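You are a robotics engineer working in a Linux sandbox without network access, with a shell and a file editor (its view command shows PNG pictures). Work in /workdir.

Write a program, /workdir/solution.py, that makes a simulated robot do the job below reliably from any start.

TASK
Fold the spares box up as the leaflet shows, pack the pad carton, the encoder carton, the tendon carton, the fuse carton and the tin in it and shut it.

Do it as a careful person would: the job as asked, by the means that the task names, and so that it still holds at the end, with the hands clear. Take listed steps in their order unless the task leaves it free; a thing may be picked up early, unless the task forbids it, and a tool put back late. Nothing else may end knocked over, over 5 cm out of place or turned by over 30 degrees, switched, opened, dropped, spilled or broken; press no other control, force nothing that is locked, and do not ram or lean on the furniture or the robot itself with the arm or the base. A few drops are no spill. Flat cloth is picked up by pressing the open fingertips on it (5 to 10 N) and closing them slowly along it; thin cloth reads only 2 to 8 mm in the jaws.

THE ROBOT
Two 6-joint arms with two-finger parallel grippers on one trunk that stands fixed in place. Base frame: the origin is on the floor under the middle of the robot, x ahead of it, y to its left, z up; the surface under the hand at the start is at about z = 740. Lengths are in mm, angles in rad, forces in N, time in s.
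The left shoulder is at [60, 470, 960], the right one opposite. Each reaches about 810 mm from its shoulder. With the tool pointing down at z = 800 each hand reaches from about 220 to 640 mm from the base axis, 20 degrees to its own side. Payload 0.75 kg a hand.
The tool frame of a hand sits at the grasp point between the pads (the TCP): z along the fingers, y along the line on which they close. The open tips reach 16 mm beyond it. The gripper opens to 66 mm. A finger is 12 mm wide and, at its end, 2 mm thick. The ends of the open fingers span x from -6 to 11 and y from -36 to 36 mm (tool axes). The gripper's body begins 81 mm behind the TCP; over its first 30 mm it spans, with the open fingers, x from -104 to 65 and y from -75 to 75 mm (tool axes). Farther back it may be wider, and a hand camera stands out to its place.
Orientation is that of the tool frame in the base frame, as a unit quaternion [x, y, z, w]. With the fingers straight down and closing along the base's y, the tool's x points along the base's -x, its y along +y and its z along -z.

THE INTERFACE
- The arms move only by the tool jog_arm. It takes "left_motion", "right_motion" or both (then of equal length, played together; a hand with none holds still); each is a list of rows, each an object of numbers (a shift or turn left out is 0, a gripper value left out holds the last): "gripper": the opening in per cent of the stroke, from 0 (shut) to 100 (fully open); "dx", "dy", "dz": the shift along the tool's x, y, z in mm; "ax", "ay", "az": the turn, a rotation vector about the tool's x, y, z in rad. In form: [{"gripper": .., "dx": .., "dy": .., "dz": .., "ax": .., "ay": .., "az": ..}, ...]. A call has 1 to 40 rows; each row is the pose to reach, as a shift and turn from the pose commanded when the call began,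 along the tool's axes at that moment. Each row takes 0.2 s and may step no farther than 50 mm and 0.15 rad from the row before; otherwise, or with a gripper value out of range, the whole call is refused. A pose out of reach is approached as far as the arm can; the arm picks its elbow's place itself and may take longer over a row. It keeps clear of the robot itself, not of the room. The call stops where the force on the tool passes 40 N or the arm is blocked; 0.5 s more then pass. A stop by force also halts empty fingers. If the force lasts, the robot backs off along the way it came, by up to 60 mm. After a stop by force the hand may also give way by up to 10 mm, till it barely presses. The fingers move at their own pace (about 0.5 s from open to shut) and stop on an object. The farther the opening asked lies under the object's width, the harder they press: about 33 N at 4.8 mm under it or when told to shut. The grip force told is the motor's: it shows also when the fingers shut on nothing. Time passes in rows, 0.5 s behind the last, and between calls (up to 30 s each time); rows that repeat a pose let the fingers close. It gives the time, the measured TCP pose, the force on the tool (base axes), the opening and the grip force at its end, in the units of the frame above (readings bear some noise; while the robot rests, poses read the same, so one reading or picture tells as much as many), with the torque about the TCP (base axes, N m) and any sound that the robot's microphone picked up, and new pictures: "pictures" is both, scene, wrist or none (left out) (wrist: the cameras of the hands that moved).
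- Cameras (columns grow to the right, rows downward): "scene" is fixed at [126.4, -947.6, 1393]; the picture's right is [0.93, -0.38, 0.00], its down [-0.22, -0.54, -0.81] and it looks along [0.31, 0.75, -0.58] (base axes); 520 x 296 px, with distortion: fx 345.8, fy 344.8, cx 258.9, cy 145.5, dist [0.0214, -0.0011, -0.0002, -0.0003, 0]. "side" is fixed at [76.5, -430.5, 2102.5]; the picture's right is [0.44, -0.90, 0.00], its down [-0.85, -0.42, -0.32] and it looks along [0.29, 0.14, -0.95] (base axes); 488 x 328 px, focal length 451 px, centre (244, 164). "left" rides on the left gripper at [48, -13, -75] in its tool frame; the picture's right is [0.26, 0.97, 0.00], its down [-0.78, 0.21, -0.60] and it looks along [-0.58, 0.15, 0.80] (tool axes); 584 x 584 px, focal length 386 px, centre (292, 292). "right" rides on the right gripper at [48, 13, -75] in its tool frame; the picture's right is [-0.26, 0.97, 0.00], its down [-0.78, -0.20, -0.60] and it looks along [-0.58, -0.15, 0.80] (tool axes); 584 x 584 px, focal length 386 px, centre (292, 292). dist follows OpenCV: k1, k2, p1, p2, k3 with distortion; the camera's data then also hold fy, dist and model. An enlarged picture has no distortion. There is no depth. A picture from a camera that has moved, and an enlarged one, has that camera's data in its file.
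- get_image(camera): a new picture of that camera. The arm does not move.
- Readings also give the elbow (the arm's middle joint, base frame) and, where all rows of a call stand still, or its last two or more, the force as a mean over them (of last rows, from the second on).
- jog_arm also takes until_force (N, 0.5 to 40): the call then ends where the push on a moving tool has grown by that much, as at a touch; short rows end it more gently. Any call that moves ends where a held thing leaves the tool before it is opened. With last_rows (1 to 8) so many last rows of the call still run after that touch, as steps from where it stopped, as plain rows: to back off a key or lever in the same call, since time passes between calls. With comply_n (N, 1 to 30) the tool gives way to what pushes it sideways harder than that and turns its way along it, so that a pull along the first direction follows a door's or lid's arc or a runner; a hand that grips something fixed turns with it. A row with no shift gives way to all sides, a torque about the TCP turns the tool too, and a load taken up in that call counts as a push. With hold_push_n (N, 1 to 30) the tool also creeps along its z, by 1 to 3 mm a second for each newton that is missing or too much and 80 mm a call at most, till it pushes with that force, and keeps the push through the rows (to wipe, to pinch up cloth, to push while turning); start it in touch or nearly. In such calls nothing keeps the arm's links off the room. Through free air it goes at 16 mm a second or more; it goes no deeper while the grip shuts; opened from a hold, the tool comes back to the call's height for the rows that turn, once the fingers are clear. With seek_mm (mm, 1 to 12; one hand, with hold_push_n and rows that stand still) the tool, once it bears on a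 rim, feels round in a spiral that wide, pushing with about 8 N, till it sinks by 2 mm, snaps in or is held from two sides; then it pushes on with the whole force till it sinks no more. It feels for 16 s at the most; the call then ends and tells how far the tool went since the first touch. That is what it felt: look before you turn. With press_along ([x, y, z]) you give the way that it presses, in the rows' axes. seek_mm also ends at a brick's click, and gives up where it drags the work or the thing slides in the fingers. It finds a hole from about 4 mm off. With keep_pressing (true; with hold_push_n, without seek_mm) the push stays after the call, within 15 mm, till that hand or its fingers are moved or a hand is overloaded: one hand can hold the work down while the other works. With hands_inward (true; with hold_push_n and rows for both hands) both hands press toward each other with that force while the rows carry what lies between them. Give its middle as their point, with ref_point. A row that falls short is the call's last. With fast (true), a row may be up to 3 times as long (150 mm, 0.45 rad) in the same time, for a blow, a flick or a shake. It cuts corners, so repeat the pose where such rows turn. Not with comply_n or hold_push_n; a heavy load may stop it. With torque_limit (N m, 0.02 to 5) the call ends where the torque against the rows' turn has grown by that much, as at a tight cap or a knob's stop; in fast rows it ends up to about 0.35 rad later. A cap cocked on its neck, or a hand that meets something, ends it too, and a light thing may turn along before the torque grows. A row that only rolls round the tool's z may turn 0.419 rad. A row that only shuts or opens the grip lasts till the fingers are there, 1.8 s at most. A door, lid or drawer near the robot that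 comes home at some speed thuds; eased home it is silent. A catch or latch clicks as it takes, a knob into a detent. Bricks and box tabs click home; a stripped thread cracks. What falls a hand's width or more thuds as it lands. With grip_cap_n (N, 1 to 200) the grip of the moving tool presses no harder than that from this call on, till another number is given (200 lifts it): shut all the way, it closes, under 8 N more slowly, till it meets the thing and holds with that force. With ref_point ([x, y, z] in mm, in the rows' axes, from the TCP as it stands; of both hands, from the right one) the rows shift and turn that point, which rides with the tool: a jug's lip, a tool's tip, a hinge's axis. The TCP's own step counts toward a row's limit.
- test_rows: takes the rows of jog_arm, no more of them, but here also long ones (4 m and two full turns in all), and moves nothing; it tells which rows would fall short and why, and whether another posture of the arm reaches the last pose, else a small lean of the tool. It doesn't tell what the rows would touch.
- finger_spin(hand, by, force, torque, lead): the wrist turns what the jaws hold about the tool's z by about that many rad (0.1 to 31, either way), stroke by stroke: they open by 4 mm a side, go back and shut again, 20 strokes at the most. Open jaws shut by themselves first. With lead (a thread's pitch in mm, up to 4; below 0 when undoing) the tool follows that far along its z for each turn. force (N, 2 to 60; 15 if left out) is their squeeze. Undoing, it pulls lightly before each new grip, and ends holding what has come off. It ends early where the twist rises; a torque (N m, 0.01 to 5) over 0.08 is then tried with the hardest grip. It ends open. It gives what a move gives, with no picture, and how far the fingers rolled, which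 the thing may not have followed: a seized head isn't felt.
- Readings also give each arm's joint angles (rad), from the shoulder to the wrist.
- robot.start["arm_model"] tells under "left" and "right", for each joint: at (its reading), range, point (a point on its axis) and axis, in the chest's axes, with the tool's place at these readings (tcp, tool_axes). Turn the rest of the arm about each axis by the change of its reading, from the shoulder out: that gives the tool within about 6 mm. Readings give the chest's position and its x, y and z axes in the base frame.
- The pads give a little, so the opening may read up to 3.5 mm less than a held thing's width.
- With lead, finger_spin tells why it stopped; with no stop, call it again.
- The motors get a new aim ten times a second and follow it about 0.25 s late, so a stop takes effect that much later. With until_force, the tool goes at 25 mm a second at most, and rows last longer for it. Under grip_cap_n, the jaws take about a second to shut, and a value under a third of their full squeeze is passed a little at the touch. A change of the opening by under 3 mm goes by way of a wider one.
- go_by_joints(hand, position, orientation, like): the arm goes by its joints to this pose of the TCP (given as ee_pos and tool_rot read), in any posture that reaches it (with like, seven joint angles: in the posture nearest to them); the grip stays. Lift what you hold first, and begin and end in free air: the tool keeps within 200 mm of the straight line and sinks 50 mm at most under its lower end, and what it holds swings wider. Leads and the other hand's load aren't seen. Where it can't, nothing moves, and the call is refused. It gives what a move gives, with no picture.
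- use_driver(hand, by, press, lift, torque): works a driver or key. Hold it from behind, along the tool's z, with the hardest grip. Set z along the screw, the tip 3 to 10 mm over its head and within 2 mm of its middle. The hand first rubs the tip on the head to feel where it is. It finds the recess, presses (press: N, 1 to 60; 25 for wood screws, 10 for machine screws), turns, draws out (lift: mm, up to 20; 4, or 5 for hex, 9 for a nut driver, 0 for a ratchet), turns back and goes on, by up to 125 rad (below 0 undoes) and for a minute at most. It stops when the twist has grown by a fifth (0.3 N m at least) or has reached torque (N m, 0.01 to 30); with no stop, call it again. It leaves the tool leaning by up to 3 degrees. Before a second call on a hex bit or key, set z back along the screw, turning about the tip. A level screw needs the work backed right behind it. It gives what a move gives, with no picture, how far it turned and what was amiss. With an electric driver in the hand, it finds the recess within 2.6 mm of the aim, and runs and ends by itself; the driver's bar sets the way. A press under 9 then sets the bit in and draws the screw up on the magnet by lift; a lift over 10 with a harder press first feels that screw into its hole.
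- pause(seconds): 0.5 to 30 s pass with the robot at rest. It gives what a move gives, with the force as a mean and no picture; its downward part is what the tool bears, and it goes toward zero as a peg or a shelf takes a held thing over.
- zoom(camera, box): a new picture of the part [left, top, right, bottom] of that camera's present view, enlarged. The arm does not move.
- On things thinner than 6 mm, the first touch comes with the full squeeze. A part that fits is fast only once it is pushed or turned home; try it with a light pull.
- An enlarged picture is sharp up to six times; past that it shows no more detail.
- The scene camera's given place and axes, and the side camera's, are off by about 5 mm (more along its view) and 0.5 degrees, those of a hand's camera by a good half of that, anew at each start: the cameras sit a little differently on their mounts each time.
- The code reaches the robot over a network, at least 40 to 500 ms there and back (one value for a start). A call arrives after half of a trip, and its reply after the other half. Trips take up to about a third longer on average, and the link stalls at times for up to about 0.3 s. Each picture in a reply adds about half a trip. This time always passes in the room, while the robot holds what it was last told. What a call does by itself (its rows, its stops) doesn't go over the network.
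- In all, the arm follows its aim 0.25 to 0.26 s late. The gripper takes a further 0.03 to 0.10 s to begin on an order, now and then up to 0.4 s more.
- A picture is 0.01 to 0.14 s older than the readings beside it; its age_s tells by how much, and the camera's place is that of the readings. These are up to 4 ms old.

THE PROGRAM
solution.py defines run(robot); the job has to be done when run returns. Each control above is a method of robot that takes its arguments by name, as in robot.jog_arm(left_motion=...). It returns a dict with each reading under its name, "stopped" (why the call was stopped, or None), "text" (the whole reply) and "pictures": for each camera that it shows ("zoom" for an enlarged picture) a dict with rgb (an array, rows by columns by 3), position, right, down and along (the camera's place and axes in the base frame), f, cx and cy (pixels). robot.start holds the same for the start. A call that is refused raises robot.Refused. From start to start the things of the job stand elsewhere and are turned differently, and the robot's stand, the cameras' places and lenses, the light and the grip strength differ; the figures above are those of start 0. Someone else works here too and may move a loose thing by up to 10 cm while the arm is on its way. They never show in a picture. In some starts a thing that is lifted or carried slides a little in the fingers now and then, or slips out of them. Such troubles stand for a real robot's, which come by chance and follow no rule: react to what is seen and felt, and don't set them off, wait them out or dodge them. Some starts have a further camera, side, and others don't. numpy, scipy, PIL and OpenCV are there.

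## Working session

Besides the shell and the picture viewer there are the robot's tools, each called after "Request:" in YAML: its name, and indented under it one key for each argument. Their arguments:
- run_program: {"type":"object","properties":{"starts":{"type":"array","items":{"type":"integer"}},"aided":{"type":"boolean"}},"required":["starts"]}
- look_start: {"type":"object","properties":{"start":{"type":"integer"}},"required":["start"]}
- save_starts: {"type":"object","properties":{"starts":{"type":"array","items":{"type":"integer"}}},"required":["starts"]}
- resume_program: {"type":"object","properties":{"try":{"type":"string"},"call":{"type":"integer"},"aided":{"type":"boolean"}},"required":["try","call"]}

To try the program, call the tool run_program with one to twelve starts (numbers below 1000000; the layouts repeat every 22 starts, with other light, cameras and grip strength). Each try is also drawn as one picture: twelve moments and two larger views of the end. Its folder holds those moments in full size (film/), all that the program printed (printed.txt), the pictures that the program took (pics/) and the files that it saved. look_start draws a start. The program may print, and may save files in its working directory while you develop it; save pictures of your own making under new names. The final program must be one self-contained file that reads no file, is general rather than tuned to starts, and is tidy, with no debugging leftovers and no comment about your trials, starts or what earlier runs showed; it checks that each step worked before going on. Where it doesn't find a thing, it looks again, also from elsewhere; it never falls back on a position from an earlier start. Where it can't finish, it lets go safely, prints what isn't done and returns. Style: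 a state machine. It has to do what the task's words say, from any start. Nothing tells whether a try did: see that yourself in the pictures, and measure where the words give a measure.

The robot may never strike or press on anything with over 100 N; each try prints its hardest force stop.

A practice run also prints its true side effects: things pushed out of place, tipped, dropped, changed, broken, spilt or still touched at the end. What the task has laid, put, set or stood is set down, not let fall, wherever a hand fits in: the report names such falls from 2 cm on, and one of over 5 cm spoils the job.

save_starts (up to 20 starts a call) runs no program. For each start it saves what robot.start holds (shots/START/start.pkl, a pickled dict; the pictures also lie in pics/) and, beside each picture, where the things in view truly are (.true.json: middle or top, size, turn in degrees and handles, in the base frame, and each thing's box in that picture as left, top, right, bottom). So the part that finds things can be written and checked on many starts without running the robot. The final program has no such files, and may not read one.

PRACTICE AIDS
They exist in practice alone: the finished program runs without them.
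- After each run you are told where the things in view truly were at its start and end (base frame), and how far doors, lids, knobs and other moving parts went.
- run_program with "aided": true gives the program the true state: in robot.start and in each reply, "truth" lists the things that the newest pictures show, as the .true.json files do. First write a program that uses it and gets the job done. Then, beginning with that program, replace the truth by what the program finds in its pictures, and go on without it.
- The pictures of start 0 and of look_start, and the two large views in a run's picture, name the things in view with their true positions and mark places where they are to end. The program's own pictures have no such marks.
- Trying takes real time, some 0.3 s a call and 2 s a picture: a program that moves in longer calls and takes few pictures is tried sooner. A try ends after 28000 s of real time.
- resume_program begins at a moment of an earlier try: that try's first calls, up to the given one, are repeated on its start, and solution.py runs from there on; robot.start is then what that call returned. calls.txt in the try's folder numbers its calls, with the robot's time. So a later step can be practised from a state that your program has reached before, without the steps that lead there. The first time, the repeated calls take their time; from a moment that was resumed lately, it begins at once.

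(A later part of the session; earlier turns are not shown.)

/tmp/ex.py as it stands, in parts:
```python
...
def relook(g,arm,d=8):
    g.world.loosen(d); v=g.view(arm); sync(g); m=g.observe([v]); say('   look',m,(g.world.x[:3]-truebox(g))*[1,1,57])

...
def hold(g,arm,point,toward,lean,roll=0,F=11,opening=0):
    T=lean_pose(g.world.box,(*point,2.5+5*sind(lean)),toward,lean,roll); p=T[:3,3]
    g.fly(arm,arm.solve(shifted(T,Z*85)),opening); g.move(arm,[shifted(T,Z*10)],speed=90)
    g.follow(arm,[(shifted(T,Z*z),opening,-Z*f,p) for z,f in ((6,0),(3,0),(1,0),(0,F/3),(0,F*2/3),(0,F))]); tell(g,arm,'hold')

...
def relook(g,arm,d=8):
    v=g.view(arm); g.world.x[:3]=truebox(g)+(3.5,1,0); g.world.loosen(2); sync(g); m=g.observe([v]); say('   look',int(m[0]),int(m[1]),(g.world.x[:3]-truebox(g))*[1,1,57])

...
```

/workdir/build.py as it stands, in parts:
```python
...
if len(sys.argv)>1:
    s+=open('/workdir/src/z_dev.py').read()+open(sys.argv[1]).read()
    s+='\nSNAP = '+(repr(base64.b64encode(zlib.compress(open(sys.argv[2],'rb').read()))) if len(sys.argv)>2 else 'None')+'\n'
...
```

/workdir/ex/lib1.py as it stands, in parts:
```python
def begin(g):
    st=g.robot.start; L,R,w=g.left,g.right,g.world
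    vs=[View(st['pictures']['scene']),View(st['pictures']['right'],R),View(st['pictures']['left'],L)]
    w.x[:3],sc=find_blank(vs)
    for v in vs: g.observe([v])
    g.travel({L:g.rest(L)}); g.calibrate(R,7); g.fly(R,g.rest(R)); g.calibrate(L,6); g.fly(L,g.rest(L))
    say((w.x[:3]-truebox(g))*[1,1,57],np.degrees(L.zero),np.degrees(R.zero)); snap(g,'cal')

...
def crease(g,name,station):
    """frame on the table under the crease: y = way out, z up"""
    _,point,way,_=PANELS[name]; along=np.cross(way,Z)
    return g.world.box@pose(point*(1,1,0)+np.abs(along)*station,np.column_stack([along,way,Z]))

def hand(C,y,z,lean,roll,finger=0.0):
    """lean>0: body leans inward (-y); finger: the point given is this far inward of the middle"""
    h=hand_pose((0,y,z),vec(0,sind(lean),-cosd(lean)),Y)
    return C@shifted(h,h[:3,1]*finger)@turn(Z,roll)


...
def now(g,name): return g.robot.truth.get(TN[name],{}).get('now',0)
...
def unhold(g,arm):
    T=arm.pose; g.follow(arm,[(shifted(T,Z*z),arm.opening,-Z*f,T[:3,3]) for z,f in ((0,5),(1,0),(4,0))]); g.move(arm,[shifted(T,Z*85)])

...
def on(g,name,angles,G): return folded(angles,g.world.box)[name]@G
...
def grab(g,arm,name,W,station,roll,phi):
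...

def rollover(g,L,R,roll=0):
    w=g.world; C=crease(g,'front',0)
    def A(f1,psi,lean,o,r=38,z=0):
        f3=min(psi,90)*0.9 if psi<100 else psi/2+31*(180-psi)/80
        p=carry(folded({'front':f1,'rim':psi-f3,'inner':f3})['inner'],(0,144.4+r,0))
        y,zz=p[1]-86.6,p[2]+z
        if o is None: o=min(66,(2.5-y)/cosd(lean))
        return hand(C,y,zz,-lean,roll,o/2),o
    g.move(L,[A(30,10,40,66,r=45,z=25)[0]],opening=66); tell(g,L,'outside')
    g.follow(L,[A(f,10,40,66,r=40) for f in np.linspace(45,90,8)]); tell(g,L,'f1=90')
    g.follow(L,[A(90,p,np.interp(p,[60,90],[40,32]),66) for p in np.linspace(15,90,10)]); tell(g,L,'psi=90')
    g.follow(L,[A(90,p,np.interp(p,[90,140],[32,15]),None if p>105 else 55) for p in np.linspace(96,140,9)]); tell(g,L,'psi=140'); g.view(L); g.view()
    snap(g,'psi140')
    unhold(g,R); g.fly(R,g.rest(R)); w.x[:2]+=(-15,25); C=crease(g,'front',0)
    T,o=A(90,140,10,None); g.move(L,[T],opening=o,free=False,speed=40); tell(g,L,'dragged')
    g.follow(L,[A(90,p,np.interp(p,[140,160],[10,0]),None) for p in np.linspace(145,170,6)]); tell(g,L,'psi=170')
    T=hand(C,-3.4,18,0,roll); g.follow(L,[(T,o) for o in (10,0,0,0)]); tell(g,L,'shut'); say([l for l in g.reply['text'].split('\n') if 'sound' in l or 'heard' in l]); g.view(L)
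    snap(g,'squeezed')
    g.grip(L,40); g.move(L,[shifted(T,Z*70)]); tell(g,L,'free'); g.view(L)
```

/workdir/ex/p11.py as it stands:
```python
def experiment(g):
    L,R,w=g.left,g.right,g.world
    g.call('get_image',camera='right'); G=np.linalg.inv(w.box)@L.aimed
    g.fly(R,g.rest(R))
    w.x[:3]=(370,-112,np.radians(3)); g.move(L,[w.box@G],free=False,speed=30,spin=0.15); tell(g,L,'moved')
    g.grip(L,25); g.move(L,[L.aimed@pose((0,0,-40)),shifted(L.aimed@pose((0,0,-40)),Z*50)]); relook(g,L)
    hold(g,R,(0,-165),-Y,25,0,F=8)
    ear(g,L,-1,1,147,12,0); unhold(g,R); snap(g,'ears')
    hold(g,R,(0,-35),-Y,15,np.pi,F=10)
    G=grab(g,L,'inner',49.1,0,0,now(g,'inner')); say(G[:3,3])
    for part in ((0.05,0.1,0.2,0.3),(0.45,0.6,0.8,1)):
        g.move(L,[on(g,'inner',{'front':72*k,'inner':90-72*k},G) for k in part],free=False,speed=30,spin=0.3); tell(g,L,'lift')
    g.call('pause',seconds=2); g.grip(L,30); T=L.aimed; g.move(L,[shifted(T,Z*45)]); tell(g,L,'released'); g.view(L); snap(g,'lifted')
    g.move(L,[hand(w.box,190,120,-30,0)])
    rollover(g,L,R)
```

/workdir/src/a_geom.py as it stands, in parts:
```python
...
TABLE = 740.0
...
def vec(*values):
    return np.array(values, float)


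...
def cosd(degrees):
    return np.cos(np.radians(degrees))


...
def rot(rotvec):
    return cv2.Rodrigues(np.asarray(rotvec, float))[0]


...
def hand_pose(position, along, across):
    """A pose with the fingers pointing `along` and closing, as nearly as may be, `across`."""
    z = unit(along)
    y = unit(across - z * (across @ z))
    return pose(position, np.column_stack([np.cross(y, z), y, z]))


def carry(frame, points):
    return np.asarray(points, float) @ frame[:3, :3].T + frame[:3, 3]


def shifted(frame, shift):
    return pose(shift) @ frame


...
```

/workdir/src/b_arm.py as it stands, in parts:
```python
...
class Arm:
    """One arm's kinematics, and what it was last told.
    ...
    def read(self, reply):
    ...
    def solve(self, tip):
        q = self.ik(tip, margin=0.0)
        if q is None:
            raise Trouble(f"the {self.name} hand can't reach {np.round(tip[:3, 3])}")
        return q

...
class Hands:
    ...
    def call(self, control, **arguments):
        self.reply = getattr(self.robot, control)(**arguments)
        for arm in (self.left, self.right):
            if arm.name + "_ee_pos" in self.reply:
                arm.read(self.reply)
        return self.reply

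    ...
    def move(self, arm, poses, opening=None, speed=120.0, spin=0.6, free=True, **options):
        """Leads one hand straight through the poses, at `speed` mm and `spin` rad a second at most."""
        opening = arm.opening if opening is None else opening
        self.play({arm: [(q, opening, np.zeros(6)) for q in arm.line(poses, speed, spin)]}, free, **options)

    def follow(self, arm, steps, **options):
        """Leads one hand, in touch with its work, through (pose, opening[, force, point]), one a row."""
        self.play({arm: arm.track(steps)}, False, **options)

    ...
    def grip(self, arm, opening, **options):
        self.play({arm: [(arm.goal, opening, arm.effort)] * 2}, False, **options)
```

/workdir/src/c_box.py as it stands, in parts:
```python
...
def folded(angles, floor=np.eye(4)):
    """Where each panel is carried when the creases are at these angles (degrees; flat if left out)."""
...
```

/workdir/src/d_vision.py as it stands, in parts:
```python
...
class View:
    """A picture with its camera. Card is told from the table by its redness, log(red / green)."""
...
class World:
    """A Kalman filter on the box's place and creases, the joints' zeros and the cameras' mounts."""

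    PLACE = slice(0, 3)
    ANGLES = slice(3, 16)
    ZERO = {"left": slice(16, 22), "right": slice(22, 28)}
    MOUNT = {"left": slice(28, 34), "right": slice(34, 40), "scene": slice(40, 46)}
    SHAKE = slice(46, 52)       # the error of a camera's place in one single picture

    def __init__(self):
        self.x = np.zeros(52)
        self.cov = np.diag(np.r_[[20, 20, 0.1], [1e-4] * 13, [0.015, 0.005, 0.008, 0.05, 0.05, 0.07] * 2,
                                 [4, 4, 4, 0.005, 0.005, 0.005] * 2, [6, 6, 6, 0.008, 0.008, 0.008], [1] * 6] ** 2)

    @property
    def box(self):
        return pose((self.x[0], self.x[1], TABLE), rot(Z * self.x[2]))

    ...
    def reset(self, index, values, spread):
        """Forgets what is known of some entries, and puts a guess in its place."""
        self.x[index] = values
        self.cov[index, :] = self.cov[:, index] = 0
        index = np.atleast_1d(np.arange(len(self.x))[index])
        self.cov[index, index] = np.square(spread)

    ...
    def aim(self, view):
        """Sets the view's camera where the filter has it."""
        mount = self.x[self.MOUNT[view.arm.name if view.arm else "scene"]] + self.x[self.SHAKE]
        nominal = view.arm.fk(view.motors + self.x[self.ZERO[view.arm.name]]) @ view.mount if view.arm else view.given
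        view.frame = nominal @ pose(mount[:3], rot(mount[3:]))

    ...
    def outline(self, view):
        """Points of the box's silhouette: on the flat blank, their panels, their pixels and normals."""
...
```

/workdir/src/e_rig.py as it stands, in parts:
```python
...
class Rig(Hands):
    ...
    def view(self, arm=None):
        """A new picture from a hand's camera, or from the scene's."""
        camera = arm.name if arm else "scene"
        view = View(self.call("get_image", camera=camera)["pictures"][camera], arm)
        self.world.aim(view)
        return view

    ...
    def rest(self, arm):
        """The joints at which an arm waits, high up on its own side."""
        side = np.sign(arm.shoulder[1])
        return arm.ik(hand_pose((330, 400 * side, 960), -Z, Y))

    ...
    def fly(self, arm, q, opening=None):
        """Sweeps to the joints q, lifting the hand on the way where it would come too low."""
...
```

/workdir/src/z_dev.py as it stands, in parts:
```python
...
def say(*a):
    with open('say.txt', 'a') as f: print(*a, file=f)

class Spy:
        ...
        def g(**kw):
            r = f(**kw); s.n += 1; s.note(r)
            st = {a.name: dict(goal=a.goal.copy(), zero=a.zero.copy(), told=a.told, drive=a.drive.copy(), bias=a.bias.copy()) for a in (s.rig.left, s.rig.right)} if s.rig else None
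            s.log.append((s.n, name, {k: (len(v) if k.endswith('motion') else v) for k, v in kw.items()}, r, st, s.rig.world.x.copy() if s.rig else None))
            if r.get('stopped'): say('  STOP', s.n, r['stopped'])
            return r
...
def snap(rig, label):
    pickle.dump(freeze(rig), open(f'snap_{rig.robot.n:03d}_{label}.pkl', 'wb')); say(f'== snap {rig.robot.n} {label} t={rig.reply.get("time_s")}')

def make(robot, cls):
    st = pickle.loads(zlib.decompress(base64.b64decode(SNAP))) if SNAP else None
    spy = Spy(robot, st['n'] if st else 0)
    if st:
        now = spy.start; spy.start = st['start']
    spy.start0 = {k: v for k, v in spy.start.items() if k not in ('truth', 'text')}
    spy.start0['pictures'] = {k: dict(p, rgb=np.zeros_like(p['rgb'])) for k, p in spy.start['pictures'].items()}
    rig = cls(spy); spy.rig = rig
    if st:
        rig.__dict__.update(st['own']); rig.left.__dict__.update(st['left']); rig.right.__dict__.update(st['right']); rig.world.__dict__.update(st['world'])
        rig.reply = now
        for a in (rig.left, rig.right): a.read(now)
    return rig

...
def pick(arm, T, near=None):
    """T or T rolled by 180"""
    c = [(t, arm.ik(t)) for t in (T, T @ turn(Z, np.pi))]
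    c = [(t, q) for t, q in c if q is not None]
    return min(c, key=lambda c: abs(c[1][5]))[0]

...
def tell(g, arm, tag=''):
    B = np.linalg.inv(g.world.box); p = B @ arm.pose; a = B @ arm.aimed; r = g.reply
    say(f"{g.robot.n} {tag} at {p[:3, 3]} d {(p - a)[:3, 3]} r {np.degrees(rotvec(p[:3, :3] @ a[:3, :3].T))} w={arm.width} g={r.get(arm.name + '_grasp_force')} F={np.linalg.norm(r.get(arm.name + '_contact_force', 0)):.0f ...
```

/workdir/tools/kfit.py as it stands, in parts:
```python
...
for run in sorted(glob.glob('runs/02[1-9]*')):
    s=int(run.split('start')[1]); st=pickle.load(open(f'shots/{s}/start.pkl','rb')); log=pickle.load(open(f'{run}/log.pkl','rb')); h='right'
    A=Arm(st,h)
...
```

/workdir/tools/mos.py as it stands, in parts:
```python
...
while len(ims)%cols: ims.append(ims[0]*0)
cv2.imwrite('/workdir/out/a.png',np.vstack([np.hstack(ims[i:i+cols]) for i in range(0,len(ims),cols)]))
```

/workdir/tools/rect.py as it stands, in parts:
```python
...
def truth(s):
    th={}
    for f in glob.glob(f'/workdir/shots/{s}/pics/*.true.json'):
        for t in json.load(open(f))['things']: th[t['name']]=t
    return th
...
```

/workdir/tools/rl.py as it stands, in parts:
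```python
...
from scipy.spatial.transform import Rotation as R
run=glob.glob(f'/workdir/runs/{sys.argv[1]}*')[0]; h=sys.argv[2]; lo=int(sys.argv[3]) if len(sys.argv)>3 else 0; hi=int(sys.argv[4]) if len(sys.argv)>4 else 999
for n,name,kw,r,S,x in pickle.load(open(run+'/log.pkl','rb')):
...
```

```bash
cd /workdir && cat > tools/ov.py <<'EOF'
# ov.py RUN call [call...] : overlay of the model (state after the look) on pictures
import sys,pickle,glob
src=''.join(open(f).read()+'\n' for f in sorted(glob.glob('/workdir/src/[a-e]_*.py'))); exec(src)
run=glob.glob(f'/workdir/runs/{sys.argv[1]}*')[0]; log=pickle.load(open(run+'/log.pkl','rb')); st=pickle.load(open(sorted(glob.glob(run+'/snap_*'))[-1],'rb'))
arms={k:Arm(st['start'],k) for k in ('left','right')}; want=[int(a) for a in sys.argv[2:]]; ims=[]
for i,(n,name,kw,r,S,x) in enumerate(log):
    for k,a in arms.items():
        if k+'_ee_pos' in r: a.read(r)
    if name=='get_image' and not want: print(n,kw['camera'],end='; ')
    if n in want:
        c=kw['camera']; v=View(r['pictures'][c],arms.get(c)); w=World(); w.x=log[min(i+1,len(log)-1)][5].copy(); w.x[46:]=0; w.aim(v)
        im=np.ascontiguousarray(v.rgb[...,::-1]); flat,panels,px,nr,mask=w.outline(v)
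        for p in px: cv2.circle(im,tuple(np.clip(p,-9,999).astype(int)),1,(0,255,0),-1)
        cv2.putText(im,f'{n} {c}',(3,14),0,0.5,(0,255,255),1); ims.append(cv2.resize(im,(500,500*im.shape[0]//im.shape[1]),interpolation=cv2.INTER_AREA))
if ims:
    H=max(i.shape[0] for i in ims); ims=[np.pad(i,((0,H-i.shape[0]),(0,0),(0,0))) for i in ims]; c=min(3,len(ims))
    while len(ims)%c: ims.append(ims[0]*0)
    cv2.imwrite('/workdir/out/a.png',np.vstack([np.hstack(ims[i:i+c]) for i in range(0,len(ims),c)]))
EOF
python3 tools/ov.py 034; python3 tools/ov.py 034 224 229; python3 - <<'EOF'
import pickle,numpy as np
np.set_printoptions(suppress=True,precision=2,linewidth=200)
for n,name,kw,r,st,x in pickle.load(open('/workdir/runs/034_start14/log.pkl','rb')):
    if 'right_ee_pos' in r and n>225: print(n,name,kw,r['right_ee_pos'],r['right_contact_force'],r['left_ee_pos'],r['left_contact_force'],np.degrees(x[16:22]))
EOF
```

```text
219 right; 224 left; 229 left; 226 jog_arm {'right_motion': 5} [372.6, -282.8, 765.9] [1.8, -0.9, 5.0] [407.6, 98.5, 854.9] [1.5, -0.9, -5.9] [-0.09 -0.01  0.57  3.57 -0.63 -1.59]
227 jog_arm {'right_motion': 6} [373.0, -282.3, 758.4] [-0.7, -2.9, 25.3] [407.8, 98.3, 855.5] [2.3, -1.7, -6.1] [-0.09 -0.01  0.57  3.57 -0.63 -1.59]
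228 jog_arm {'left_motion': 22} [373.0, -282.3, 758.4] [-3.3, -2.5, 23.3] [291.4, 8.9, 843.0] [-7.7, 17.2, -0.1] [-0.09 -0.01  0.57  3.57 -0.63 -1.59]
230 jog_arm {'left_motion': 4} [373.0, -282.3, 758.4] [-3.3, -2.2, 24.5] [288.7, 12.2, 790.3] [0.4, -2.0, 4.0] [ 0.25 -0.01  0.57  3.57 -0.63 -1.59]
231 jog_arm {'left_motion': 5} [373.9, -283.6, 758.7] [-2.4, -2.5, 22.5] [292.3, 12.4, 788.4] [-12.3, 24.6, 3.9] [ 0.25 -0.01  0.57  3.57 -0.63 -1.59]
232 jog_arm {'left_motion': 15} [374.1, -283.7, 758.7] [-2.7, -3.1, 24.3] [335.8, -14.6, 789.4] [10.4, -25.0, -7.9] [ 0.25 -0.01  0.57  3.57 -0.63 -1.59]
233 jog_arm {'left_motion': 15} [371.6, -279.1, 759.2] [-2.5, 0.3, 0.0] [333.9, -44.7, 789.8] [-0.2, 0.8, -1.4] [ 0.25 -0.01  0.57  3.57 -0.63 -1.59]
```

View /workdir/out/a.png

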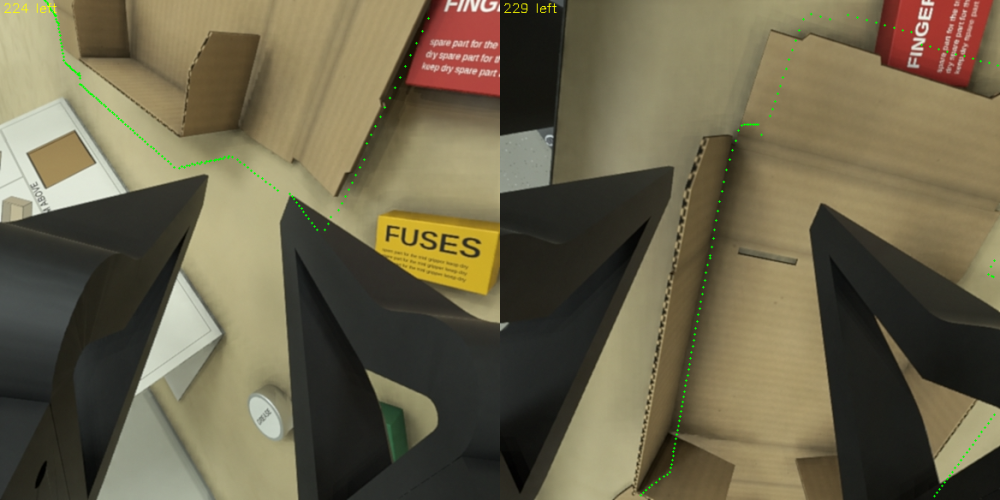

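```bash
cd /workdir && head -5 runs/018_start14/say.txt; python3 tools/ov.py 018; echo; python3 - <<'EOF'
import pickle,numpy as np,glob
np.set_printoptions(suppress=True,precision=2,linewidth=200)
for f in ['018_start14/snap_031*','029_start14/snap_141*','031_start14/snap_178*','032_start14/snap_188*','032_start14/snap_218*','034_start14/snap_233*']:
    s=pickle.load(open(glob.glob('/workdir/runs/'+f)[0],'rb')); x=s['world']['x']; c=np.sqrt(np.diag(s['world']['cov']))
    print(f,np.degrees(x[16:22]),np.degrees(c[16:22]),x[28:31],np.degrees(x[31:34]),'|',np.degrees(x[22:28]),x[34:37])
EOF
python3 tools/ov.py 018 20 22 24 26 28 30
```

```text
[4.4 2.2 0.4] [-1.7 -0.   0.6  3.6 -0.6 -1.6] [-0.8 -0.2 -0.2  2.5 -0.6  0. ]
== snap 31 cal t=69.1
Traceback (most recent call last):
  File "solution.py", line 778, in run
    try: experiment(rig)
5 right; 7 right; 9 right; 11 right; 13 right; 15 right; 17 right; 20 left; 22 left; 24 left; 26 left; 28 left; 30 left; 33 right; 
018_start14/snap_031* [-1.7  -0.01  0.56  3.57 -0.62 -1.6 ] [0.03 0.07 0.08 0.03 0.04 0.29] [ 2.23 -0.49 -1.11] [ 0.08 -0.09 -0.04] | [-0.76 -0.18 -0.2   2.47 -0.57  0.02] [-0.32 -0.15  7.63]
029_start14/snap_141* [ 0.1   0.    0.56  3.57 -0.62 -1.61] [0.3  0.06 0.08 0.03 0.04 0.29] [ 2.22 -0.51 -1.42] [ 0.06 -0.08 -0.03] | [-0.7  -0.28 -0.15  2.49 -0.61  0.02] [-0.44 -0.09  7.81]
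031_start14/snap_178* [ 0.    0.    0.56  3.57 -0.62 -1.61] [0.3  0.06 0.08 0.03 0.04 0.29] [ 2.22 -0.52 -1.42] [ 0.06 -0.08 -0.03] | [-0.71 -0.3  -0.13  2.49 -0.61  0.01] [-0.43 -0.05  7.82]
032_start14/snap_188* [-0.11 -0.    0.57  3.57 -0.62 -1.6 ] [0.27 0.06 0.08 0.03 0.04 0.29] [ 2.23 -0.52 -1.41] [ 0.06 -0.08 -0.03] | [-0.7  -0.3  -0.14  2.49 -0.61  0.01] [-0.43 -0.05  7.82]
032_start14/snap_218* [ 0.2   0.    0.56  3.57 -0.62 -1.6 ] [0.3  0.06 0.08 0.03 0.04 0.29] [ 2.24 -0.52 -1.4 ] [ 0.06 -0.08 -0.03] | [-0.72 -0.29 -0.13  2.51 -0.6  -0.01] [-0.35 -0.07  7.74]
034_start14/snap_233* [ 0.25 -0.01  0.57  3.57 -0.63 -1.59] [0.21 0.06 0.08 0.03 0.04 0.29] [ 2.27 -0.53 -1.38] [ 0.06 -0.09 -0.03] | [-0.72 -0.29 -0.13  2.51 -0.6  -0.01] [-0.34 -0.07  7.73]
```

View /workdir/out/a.png

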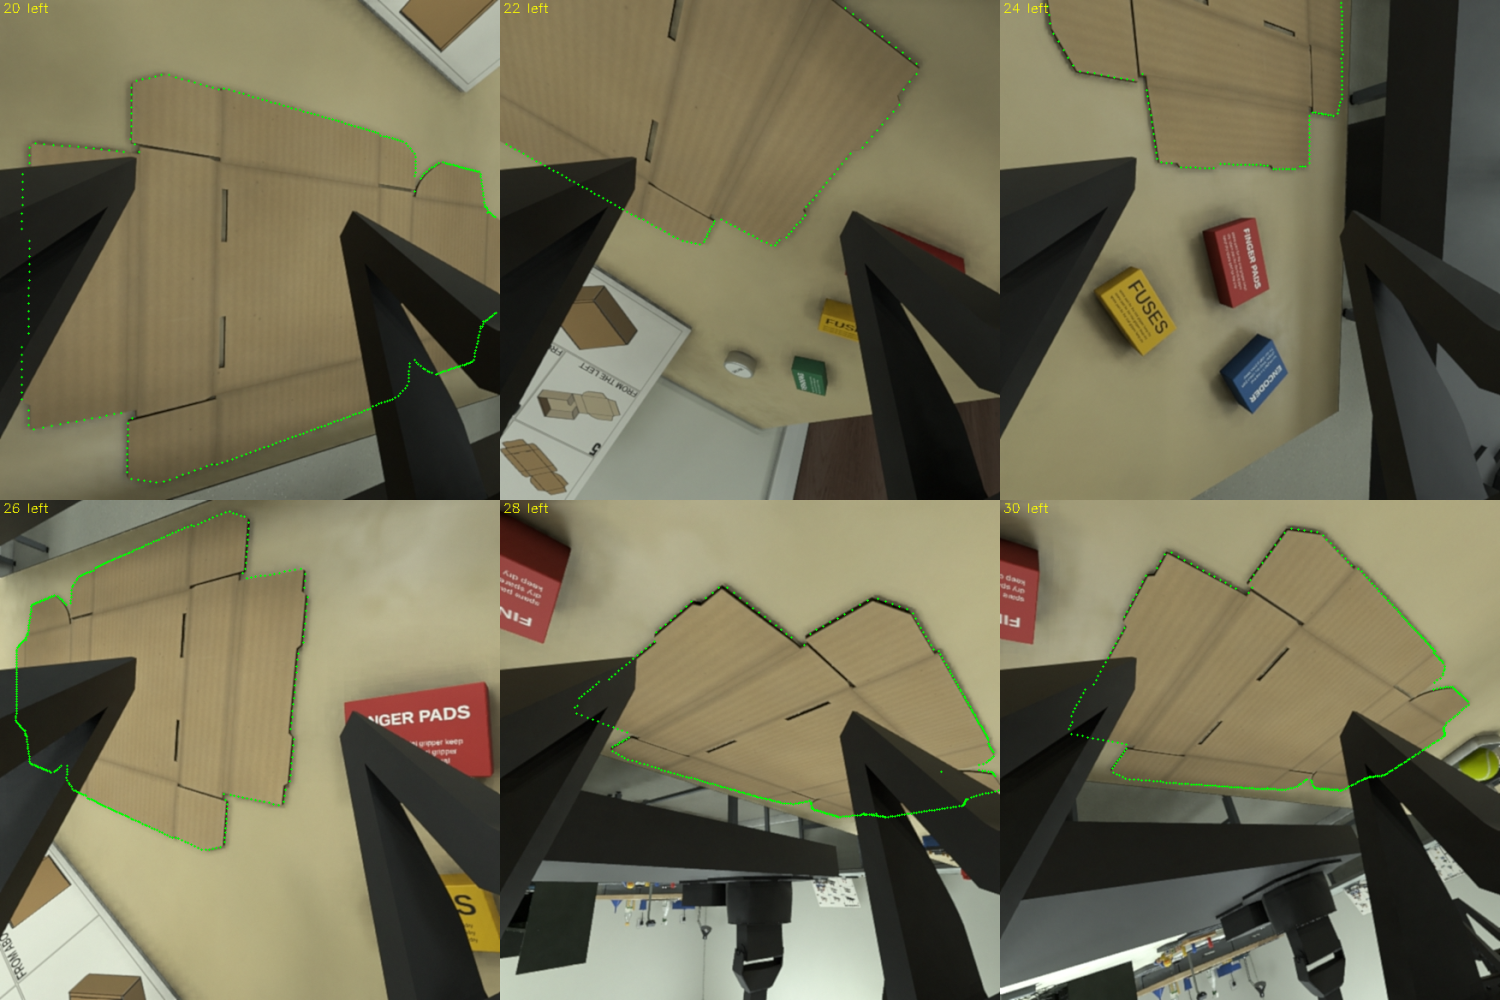

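```bash
cd /workdir && python3 - <<'EOF'
s=open('src/d_vision.py').read()
s=s.replace('''    ANGLES = slice(3, 16)
    ZERO = {"left": slice(16, 22), "right": slice(22, 28)}
    MOUNT = {"left": slice(28, 34), "right": slice(34, 40), "scene": slice(40, 46)}
    SHAKE = slice(46, 52) ''','''    ANGLES = slice(3, 17)
    ZERO = {"left": slice(17, 23), "right": slice(23, 29)}
    MOUNT = {"left": slice(29, 35), "right": slice(35, 41), "scene": slice(41, 47)}
    SHAKE = slice(47, 53) ''').replace('np.zeros(52)','np.zeros(53)').replace('[1e-4] * 13','[1e-4] * 14')
open('src/d_vision.py','w').write(s)
s=open('src/z_dev.py').read()
s=s.replace('''        rig.reply = now
''','''        rig.reply = now; w = rig.world
        if len(w.x) == 52:
            w.x = np.insert(w.x, 16, 0); w.cov = np.insert(np.insert(w.cov, 16, 0, 0), 16, 0, 1); w.cov[16, 16] = 1e-6
            w.reset(17, np.radians(-1.7), np.radians(0.08)); z = w.x[17:23].copy(); rig.left.goal = rig.left.goal + z - rig.left.zero; rig.left.zero = z
''')
open('src/z_dev.py','w').write(s)
s=open('tools/ov.py').read(); open('tools/ov.py','w').write(s.replace('w.x[46:]=0','w.x[47:]=0'))
s=open('ex/p11.py').read()
s=s.replace("hold(g,R,(0,-165),-Y,25,0,F=8)","hold(g,R,(0,-125),-Y,20,0,F=4)").replace("F=10)","F=8)").replace("(370,-112,np.radians(3))","(372,-118,np.radians(3))").replace("g.call('get_image',camera='right');","relook(g,R);")
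open('ex/p11.py','w').write(s)
EOF
./b ex/p11.py 032 218
```

```text
1053 lines
```

Request:
resume_program:
  try: "032_start14"
  call: 218
  aided: true

```text
start 14: the program ran to its end; ended at 512 s after 53 calls; force stops 0; side effects: none; picture: runs/035_start14/film.png
truly, at the start (base frame, mm): spares box middle [352.0, -164.0, 741.0], turned -176.0 degrees; pad carton middle [352.0, 107.0, 749.0], turned 105.0 degrees; spares box inside top [352.0, -166.0, 743.0], turned -176.0 degrees; encoder carton middle [333.0, 206.0, 750.0], turned 29.0 degrees; tendon carton middle [562.0, 183.0, 749.0], turned -138.0 degrees; fuse carton middle [433.0, 133.0, 749.0], turned 119.0 degrees; tin middle [636.0, 120.0, 749.0], turned 178.0 degrees; spares box right side middle [245.0, -172.0, 741.0], turned to -0.0 degrees (shut 90.0, open 0.0); spares box front wall middle [343.0, -52.0, 741.0], turned to -0.0 degrees (shut 90.0, open 0.0); spares box right front ear middle [237.0, -60.0, 741.0], turned to -0.0 degrees (shut 90.0, open 0.0); spares box wall top middle [341.0, -23.0, 741.0], turned to -0.0 degrees (shut 90.0, open 0.0); spares box back wall middle [361.0, -276.0, 741.0], turned to -0.0 degrees (shut 90.0, open 0.0); spares box left side middle [459.0, -155.0, 741.0], turned to -0.0 degrees (shut 90.0, open 0.0); spares box inner wall middle [339.0, 5.0, 741.0], turned to -0.0 degrees (shut 90.0, open 0.0); spares box right back ear middle [254.0, -284.0, 741.0], turned to 0.0 degrees (shut 90.0, open 0.0); spares box left front ear middle [450.0, -43.0, 741.0], turned to -0.0 degrees (shut 90.0, open 0.0)
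truly, at the end (base frame, mm): spares box middle [379.0, -140.0, 742.0], turned -177.0 degrees; pad carton middle [347.0, 122.0, 749.0], turned 114.0 degrees; spares box inside top [379.0, -142.0, 743.0], turned -177.0 degrees; encoder carton middle [333.0, 206.0, 750.0], turned 29.0 degrees; tendon carton middle [562.0, 183.0, 749.0], turned -138.0 degrees; fuse carton middle [433.0, 133.0, 749.0], turned 119.0 degrees; tin middle [636.0, 120.0, 749.0], turned 178.0 degrees; spares box inner wall middle [372.0, -9.0, 803.0], turned to 53.2 degrees (shut 90.0, open 0.0); spares box wall top middle [372.0, -11.0, 776.0], turned to -1.0 degrees (shut 90.0, open 0.0); spares box front wall middle [373.0, -34.0, 758.0], turned to 39.3 degrees (shut 90.0, open 0.0); spares box right front ear middle [314.0, -58.0, 774.0], turned to 84.8 degrees (shut 90.0, open 0.0); spares box left front ear middle [430.0, -50.0, 770.0], turned to 82.6 degrees (shut 90.0, open 0.0); spares box right side middle [291.0, -145.0, 766.0], turned to 73.6 degrees (shut 90.0, open 0.0); spares box left side middle [463.0, -135.0, 767.0], turned to 83.6 degrees (shut 90.0, open 0.0); spares box right back ear middle [323.0, -230.0, 774.0], turned to 83.5 degrees (shut 90.0, open 0.0); spares box right lid wing middle [296.0, -368.0, 742.0], turned to 0.3 degrees (shut 90.0, open 0.0)
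truly, parts that move: spares box right side turns from 90 (shut) to 0 (open) degrees: -0 at the start, -0 to 92 on the way, 73.6 at the end; spares box front wall turns from 90 (shut) to 0 (open) degrees: -0 at the start, -1.1 to 80.8 on the way, 39.3 at the end; spares box right front ear turns from 90 (shut) to 0 (open) degrees: -0 at the start, -0 to 146.1 on the way, 84.8 at the end; spares box wall top turns from 90 (shut) to 0 (open) degrees: -0 at the start, -1.4 to 12.9 on the way, -1 at the end; spares box back wall turns from 90 (shut) to 0 (open) degrees: -0 at the start, -0.1 to 0.6 on the way, 0.1 at the end; spares box left side turns from 90 (shut) to 0 (open) degrees: -0 at the start, -0 to 84.2 on the way, 83.6 at the end; spares box inner wall turns from 90 (shut) to 0 (open) degrees: -0 at the start, -0 to 101.5 on the way, 53.2 at the end; spares box right back ear turns from 90 (shut) to 0 (open) degrees: 0 at the start, 0 to 83.9 on the way, 83.5 at the end
```

```bash
cd /workdir && cat runs/035*/say.txt | sed 's/np.int64//g; s/left back ear=[0-9.]*//; s/right back ear=[0-9.]*//'
```

```text
   look 33 43 [ 2.9  1.7 -0.1]
221 moved at [ 60.4 169.5  25.8] d [ 0.9  0.3 -1.3] r [ 0.2 -0.1  0. ] w=2.1 g=31.1 F=12 | inner wall=35.1 wall top=4.5 left front ear=82.7 front wall=1.9 left side=83.6 right side=73.3 | box [379.0, -121.0, 741.0] -176.0 tilt 0
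   look 124 142 [ 2.6  2.8 -0.2]
227 hold at [  -2.8 -126.7    5.6] d [-2.8 -1.7  1.4] r [-0.2 -0.1 -0.3] w=0.1 g=24.6 F=17 |   inner wall=25.0 left lid wing=0.6 wall top=1.3 right side=73.3 | box [379.0, -120.0, 741.0] -176.0 tilt 0
   look 99 118 [ 5.3 -0.8 -0.1]
231 got at [-84.7 128.9  31.2] d [-3.3  1.7 -0.8] r [ 0.8  0.2 -1.1] w=2.2 g=31.1 F=28 | right front ear=2.3   front wall=0.7 wall top=1.3 inner wall=24.9 right side=89.9 | box [377.0, -120.0, 742.0] -175.0 tilt 0
232 74 at [-40.9  96.7  30.3] d [-1.7  1.  -2.2] r [-0.2  0.1  0.4] w=2.2 g=31.0 F=26 | right front ear=73.3  front wall=0.7  wall top=1.3 inner wall=24.9 left front ear=82.6 | box [377.0, -120.0, 741.0] -175.0 tilt 0
233 147 at [-57.4  45.6  32. ] d [ 0.  -0.7 -0.5] r [-0.3  0.   0.5] w=2.2 g=30.8 F=8 | right front ear=145.7 right side=89.6   front wall=0.7 wall top=1.3 left front ear=82.6 | box [378.0, -119.0, 742.0] -176.0 tilt 1
237 free at [-37.2  84.3  88.1] d [ 0.2 -0.3 -1.9] r [ 0.3  0.1 -0.1] w=24.9 g=0.1 F=8 |  right front ear=83.4  front wall=0.7 right side=73.6 left front ear=82.6 wall top=1.2 | box [378.0, -118.0, 741.0] -176.0 tilt 0
== snap 239 ears t=454.4
242 hold at [ -3.  -37.3   5. ] d [-3.  -2.3  1.2] r [-0.   0.1 -0.1] w=0.1 g=24.2 F=19 |   right front ear=83.3 left side=83.5 right side=73.6 front wall=0.6 left front ear=82.6 wall top=1.2 | box [378.0, -118.0, 741.0] -176.0 tilt 0
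   look 32 43 [ 3.9  1.4 -0.5]
248 raised at [  6.4 143.2  44.6] d [ 6.4 -1.2 11.7] r [-0.8 -1.1 -0.9] w=1.8 g=30.8 F=18 | inner wall=81.0 wall top=2.7   left front ear=82.6 right front ear=83.2 left side=83.5 | box [383.0, -123.0, 741.0] -178.0 tilt 0
[  0.  175.8   1.2]
249 lift at [  5.  141.6  55.7] d [5.  1.2 1.7] r [-0.2 -0.4 -0.7] w=1.8 g=30.8 F=7 | inner wall=68.5 wall top=6.2   front wall=10.4 left front ear=82.6 right front ear=83.2 left side=83.5 | box [382.0, -122.0, 741.0] -178.0 tilt 0
250 lift at [  4.6 110.8  86. ] d [ 4.6  6.4 -1.7] r [ 0.8  0.1 -0.5] w=2.3 g=31.0 F=27 | inner wall=51.1 wall top=5.7   front wall=45.6 left front ear=82.5 right front ear=83.2 left side=83.5 | box [382.0, -122.0, 741.0] -178.0 tilt 0
253 released at [  0.9 104.3 128.8] d [ 0.9 -0.1 -3.8] r [ 0.2  0.1 -0.1] w=30.5 g=0.2 F=8 |   left side=83.5 right side=73.6 inner wall=40.0 right front ear=83.2 wall top=0.6 left front ear=82.5 | box [382.0, -122.0, 741.0] -178.0 tilt 0
== snap 254 lifted t=None
256 outside at [ -1.4 200.2  57.9] d [-1.4  3.  -4.1] r [ 0.5  0.1 -0.2] w=66.3 g=0.0 F=5 |  inner wall=40.0  left side=83.5 right side=73.6 front wall=20.2 right front ear=83.2 | box [382.0, -122.0, 741.0] -178.0 tilt 0
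257 f1=90 at [  0.5 108.6  75.4] d [ 0.5  2.5 -2.1] r [0.2 0.2 0.1] w=66.3 g=0.1 F=12 | inner wall=53.5 wall top=4.0   front wall=29.7 right front ear=83.2 left front ear=82.5 left side=83.5 | box [382.0, -122.0, 741.0] -178.0 tilt 0
258 psi=90 at [ 4.8 65.9 72.7] d [ 4.8 -9.6 29.9] r [-2.7 -0.7  1.2] w=65.2 g=0.0 F=36 | inner wall=101.5 wall top=12.1 front wall=59.4   left front ear=95.5 right front ear=119.1 left side=83.8 | box [382.0, -123.0, 741.0] -178.0 tilt 0
259 psi=140 at [ 4.3 56.4 62.2] d [  4.3 -16.   38.8] r [-3.7 -1.7  0.4] w=33.5 g=0.0 F=32 | inner wall=97.8 wall top=11.2 front wall=80.5   left front ear=88.1 right front ear=144.0 right side=92.0 | box [382.0, -123.0, 741.0] -178.0 tilt 0
== snap 261 psi140 t=None
265 dragged at [-1.4 70.7 35.2] d [-1.4 -1.7 10.2] r [-0.7 -0.4 -0.4] w=34.3 g=0.1 F=6 | inner wall=56.5 wall top=0.9 front wall=35.1 right front ear=85.1 left front ear=82.7 right side=73.7 left side=83.7   | box [380.0, -143.0, 742.0] -177.0 tilt 0
266 psi=170 at [-0.5 78.1 20.4] d [-0.5 -2.5  4.3] r [-0.5 -0.4 -0.1] w=18.5 g=4.4 F=23 | wall top=2.3 inner wall=56.2 front wall=30.3 right front ear=84.8 left front ear=82.6 right side=73.6 left side=83.7   | box [379.0, -140.0, 742.0] -177.0 tilt 0
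267 shut at [ 0.  76.1 28.9] d [ 0.  -7.1 10.9] r [-1.5 -0.7 -0.1] w=10.3 g=30.9 F=15 | wall top=12.9 inner wall=53.3 front wall=39.3 right front ear=84.8 left front ear=82.6 right side=73.6 left side=83.6   | box [379.0, -140.0, 742.0] -177.0 tilt 0
[]
== snap 268 squeezed t=None
270 free at [ 2.2 82.9 86.9] d [ 2.2 -0.3 -1.1] r [ 0.2 -0.1  0.1] w=40.0 g=0.0 F=7 | inner wall=53.2 wall top=-1.0 front wall=39.3 right front ear=84.8 left front ear=82.6 right side=73.6 left side=83.6  | box [379.0, -140.0, 742.0] -177.0 tilt 0
== snap 271 end t=None
```

```bash
cd /workdir && python3 tools/ov.py 035; python3 tools/ov.py 035 254 260 261 268 271
```

```text
219 right; 224 left; 229 left; 244 left; 254 left; 260 left; 261 scene; 268 left; 271 left; 
```

View /workdir/out/a.png

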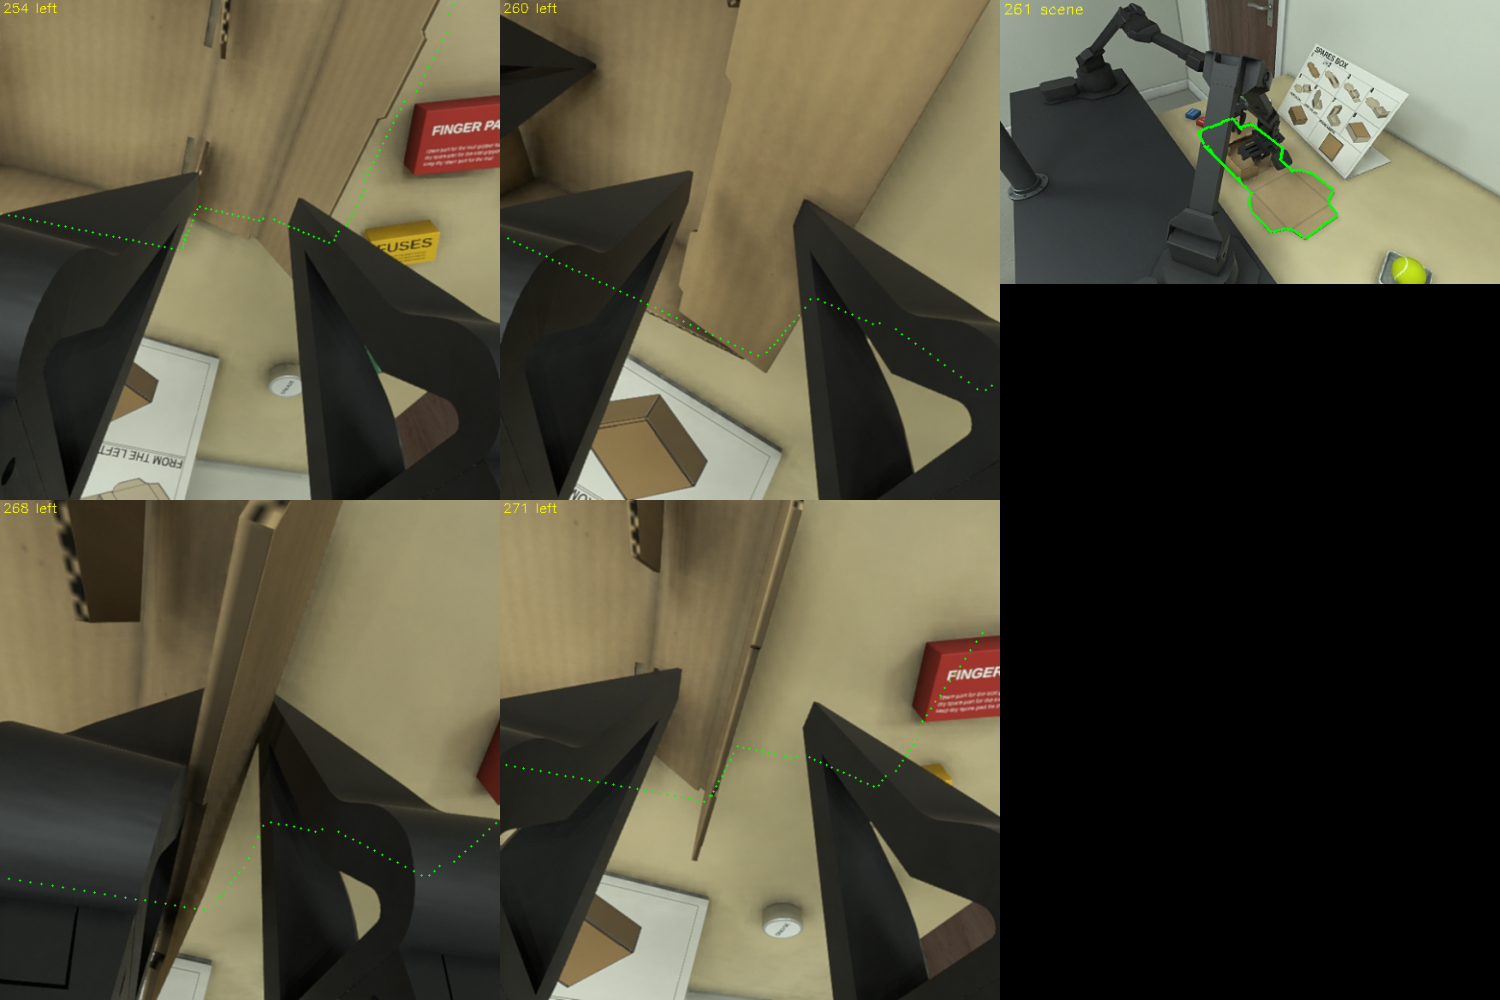

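```bash
cd /workdir && python3 - <<'EOF'
s=open('ex/lib1.py').read()
a=s.index('def rollover(')
s=s[:a]+'''def devmove(g,arm,name,to):
    t=g.robot.truth[name]; d=rot(Z*np.radians(t['yaw']))@Y; p=vec(*t['centre'][:2],TABLE+5)+(3,1,0)
    T=pick(arm,hand_pose(p,-Z,d)); g.fly(arm,arm.solve(shifted(T,Z*70)),66); g.move(arm,[T]); g.grip(arm,0); tell(g,arm,'item')
    U=T.copy(); U[:2,3]=to; g.move(arm,[shifted(T,Z*50),shifted(U,Z*50),shifted(U,Z*1)]); g.grip(arm,66); g.move(arm,[shifted(U,Z*80)])

def rollover(g,L,R,roll=0):
    w=g.world; C=crease(g,'front',0)
    def A(f1,psi,lean,o,r=38,z=0):
        f3=min(psi,95); f2=psi-f3
        p=carry(folded({'front':f1,'rim':f2,'inner':f3})['inner'],(0,144.4+r,0))
        y,zz=p[1]-86.6,p[2]+z
        if o is None: o=min(66,(2-y)/cosd(lean))
        return hand(C,y,zz,-lean,roll,o/2),o
    f1,psi=now(g,'front'),now(g,'inner')+now(g,'rim')
    T=A(f1-14,psi,46,66,r=36)[0]; g.move(L,[shifted(T,C[:3,1]*25+Z*25),T],opening=66); tell(g,L,'outside')
    g.follow(L,[A(f,psi,46,66,r=36) for f in np.linspace(f1-8,90,9)]); tell(g,L,'f1=90')
    g.follow(L,[A(90,p,46,None if p>55 else 66) for p in np.linspace(psi+5,70,7)]); tell(g,L,'psi=70')
    g.follow(L,[A(90,p,np.interp(p,[70,110],[46,28]),None) for p in np.linspace(76,110,7)]); tell(g,L,'psi=110'); g.view(L)
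    g.follow(L,[A(90,p,np.interp(p,[110,140],[28,15]),None) for p in np.linspace(115,140,6)]); tell(g,L,'psi=140'); g.view(L)
    snap(g,'psi140')
    unhold(g,R); g.fly(R,g.rest(R)); w.x[:2]+=(-15,25); C=crease(g,'front',0)
    T,o=A(90,140,10,None); g.move(L,[T],opening=o,free=False,speed=40); tell(g,L,'dragged')
    g.follow(L,[A(90,p,np.interp(p,[140,160],[10,0]),None) for p in np.linspace(145,170,6)]); tell(g,L,'psi=170')
    T=hand(C,-3.4,18,0,roll); g.follow(L,[(T,o) for o in (10,0,0,0)]); tell(g,L,'shut'); say([l for l in g.reply['text'].split('\\n') if 'sound' in l or 'heard' in l]); g.view(L)
    snap(g,'squeezed')
    g.grip(L,40); g.move(L,[shifted(T,Z*70)]); tell(g,L,'free'); g.view(L)
'''
open('ex/lib1.py','w').write(s)
EOF
cat > ex/p12.py <<'EOF'
def experiment(g):
    L,R,w=g.left,g.right,g.world
    g.robot.truth['pad carton']=dict(centre=(352,107),yaw=105); devmove(g,L,'pad carton',(440,205)); g.call('get_image',camera='scene'); snap(g,'cleared')
    hold(g,R,(0,-38),-Y,16,np.pi,F=8)
    G=grab(g,L,'inner',49.1,0,0,25); say(G[:3,3])
    for part in ((0.05,0.1,0.2,0.3),(0.45,0.6,0.8,1)):
        g.move(L,[on(g,'inner',{'front':84*k,'inner':90-89*k},G) for k in part],free=False,speed=30,spin=0.3); tell(g,L,'lift')
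    g.call('pause',seconds=2); g.view(L); g.grip(L,40); T=L.aimed; g.move(L,[shifted(T,Z*35+w.box[:3,1]*35)]); g.view(L); tell(g,L,'released'); snap(g,'lifted')
    g.move(L,[hand(w.box,190,130,-40,0)])
    rollover(g,L,R)
EOF
./b ex/p12.py 035 239
```

```text
1055 lines
```

Request:
resume_program:
  try: "035_start14"
  call: 239
  aided: true

```text
start 14: the program ran to its end; ended at 530 s after 41 calls; force stops 0; side effects: none; picture: runs/036_start14/film.png
truly, at the start (base frame, mm): spares box middle [352.0, -164.0, 741.0], turned -176.0 degrees; pad carton middle [352.0, 107.0, 749.0], turned 105.0 degrees; spares box inside top [352.0, -166.0, 743.0], turned -176.0 degrees; encoder carton middle [333.0, 206.0, 750.0], turned 29.0 degrees; tendon carton middle [562.0, 183.0, 749.0], turned -138.0 degrees; fuse carton middle [433.0, 133.0, 749.0], turned 119.0 degrees; tin middle [636.0, 120.0, 749.0], turned 178.0 degrees; spares box right side middle [245.0, -172.0, 741.0], turned to -0.0 degrees (shut 90.0, open 0.0); spares box front wall middle [343.0, -52.0, 741.0], turned to -0.0 degrees (shut 90.0, open 0.0); spares box right front ear middle [237.0, -60.0, 741.0], turned to -0.0 degrees (shut 90.0, open 0.0); spares box wall top middle [341.0, -23.0, 741.0], turned to -0.0 degrees (shut 90.0, open 0.0); spares box back wall middle [361.0, -276.0, 741.0], turned to -0.0 degrees (shut 90.0, open 0.0); spares box left side middle [459.0, -155.0, 741.0], turned to -0.0 degrees (shut 90.0, open 0.0); spares box inner wall middle [339.0, 5.0, 741.0], turned to -0.0 degrees (shut 90.0, open 0.0); spares box right back ear middle [254.0, -284.0, 741.0], turned to 0.0 degrees (shut 90.0, open 0.0); spares box left front ear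 middle [450.0, -43.0, 741.0], turned to -0.0 degrees (shut 90.0, open 0.0)
truly, at the end (base frame, mm): spares box middle [363.0, -102.0, 741.0], turned -175.0 degrees; pad carton middle [437.0, 206.0, 749.0], turned 105.0 degrees; spares box inside top [363.0, -103.0, 743.0], turned -175.0 degrees; encoder carton middle [333.0, 206.0, 750.0], turned 29.0 degrees; tendon carton middle [562.0, 183.0, 749.0], turned -138.0 degrees; fuse carton middle [433.0, 133.0, 749.0], turned 119.0 degrees; tin middle [636.0, 120.0, 749.0], turned 178.0 degrees; spares box inner wall middle [355.0, 6.0, 809.0], turned to 66.6 degrees (shut 90.0, open 0.0); spares box wall top middle [354.0, 17.0, 785.0], turned to 1.5 degrees (shut 90.0, open 0.0); spares box front wall middle [355.0, 0.0, 762.0], turned to 53.2 degrees (shut 90.0, open 0.0); spares box left front ear middle [412.0, -11.0, 770.0], turned to 83.0 degrees (shut 90.0, open 0.0); spares box right front ear middle [296.0, -20.0, 774.0], turned to 83.4 degrees (shut 90.0, open 0.0); spares box left side middle [447.0, -95.0, 767.0], turned to 83.7 degrees (shut 90.0, open 0.0); spares box right side middle [275.0, -109.0, 766.0], turned to 73.6 degrees (shut 90.0, open 0.0); spares box left back ear middle [426.0, -183.0, 770.0], turned to 84.1 degrees (shut 90.0, open 0.0); spares box right back ear middle [309.0, -193.0, 774.0], turned to 83.5 degrees (shut 90.0, open 0.0)
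truly, parts that move: spares box right side turns from 90 (shut) to 0 (open) degrees: -0 at the start, -0 to 90.2 on the way, 73.6 at the end; spares box front wall turns from 90 (shut) to 0 (open) degrees: -0 at the start, -1.1 to 93.8 on the way, 53.2 at the end; spares box right front ear turns from 90 (shut) to 0 (open) degrees: -0 at the start, -0 to 146.1 on the way, 83.4 at the end; spares box wall top turns from 90 (shut) to 0 (open) degrees: -0 at the start, -2.4 to 11.5 on the way, 1.5 at the end; spares box back wall turns from 90 (shut) to 0 (open) degrees: -0 at the start, -0.1 to 0.6 on the way, 0 at the end; spares box left side turns from 90 (shut) to 0 (open) degrees: -0 at the start, -0 to 84.1 on the way, 83.7 at the end; spares box inner wall turns from 90 (shut) to 0 (open) degrees: -0 at the start, -0 to 118 on the way, 66.6 at the end; spares box right back ear turns from 90 (shut) to 0 (open) degrees: 0 at the start, 0 to 83.9 on the way, 83.5 at the end
```

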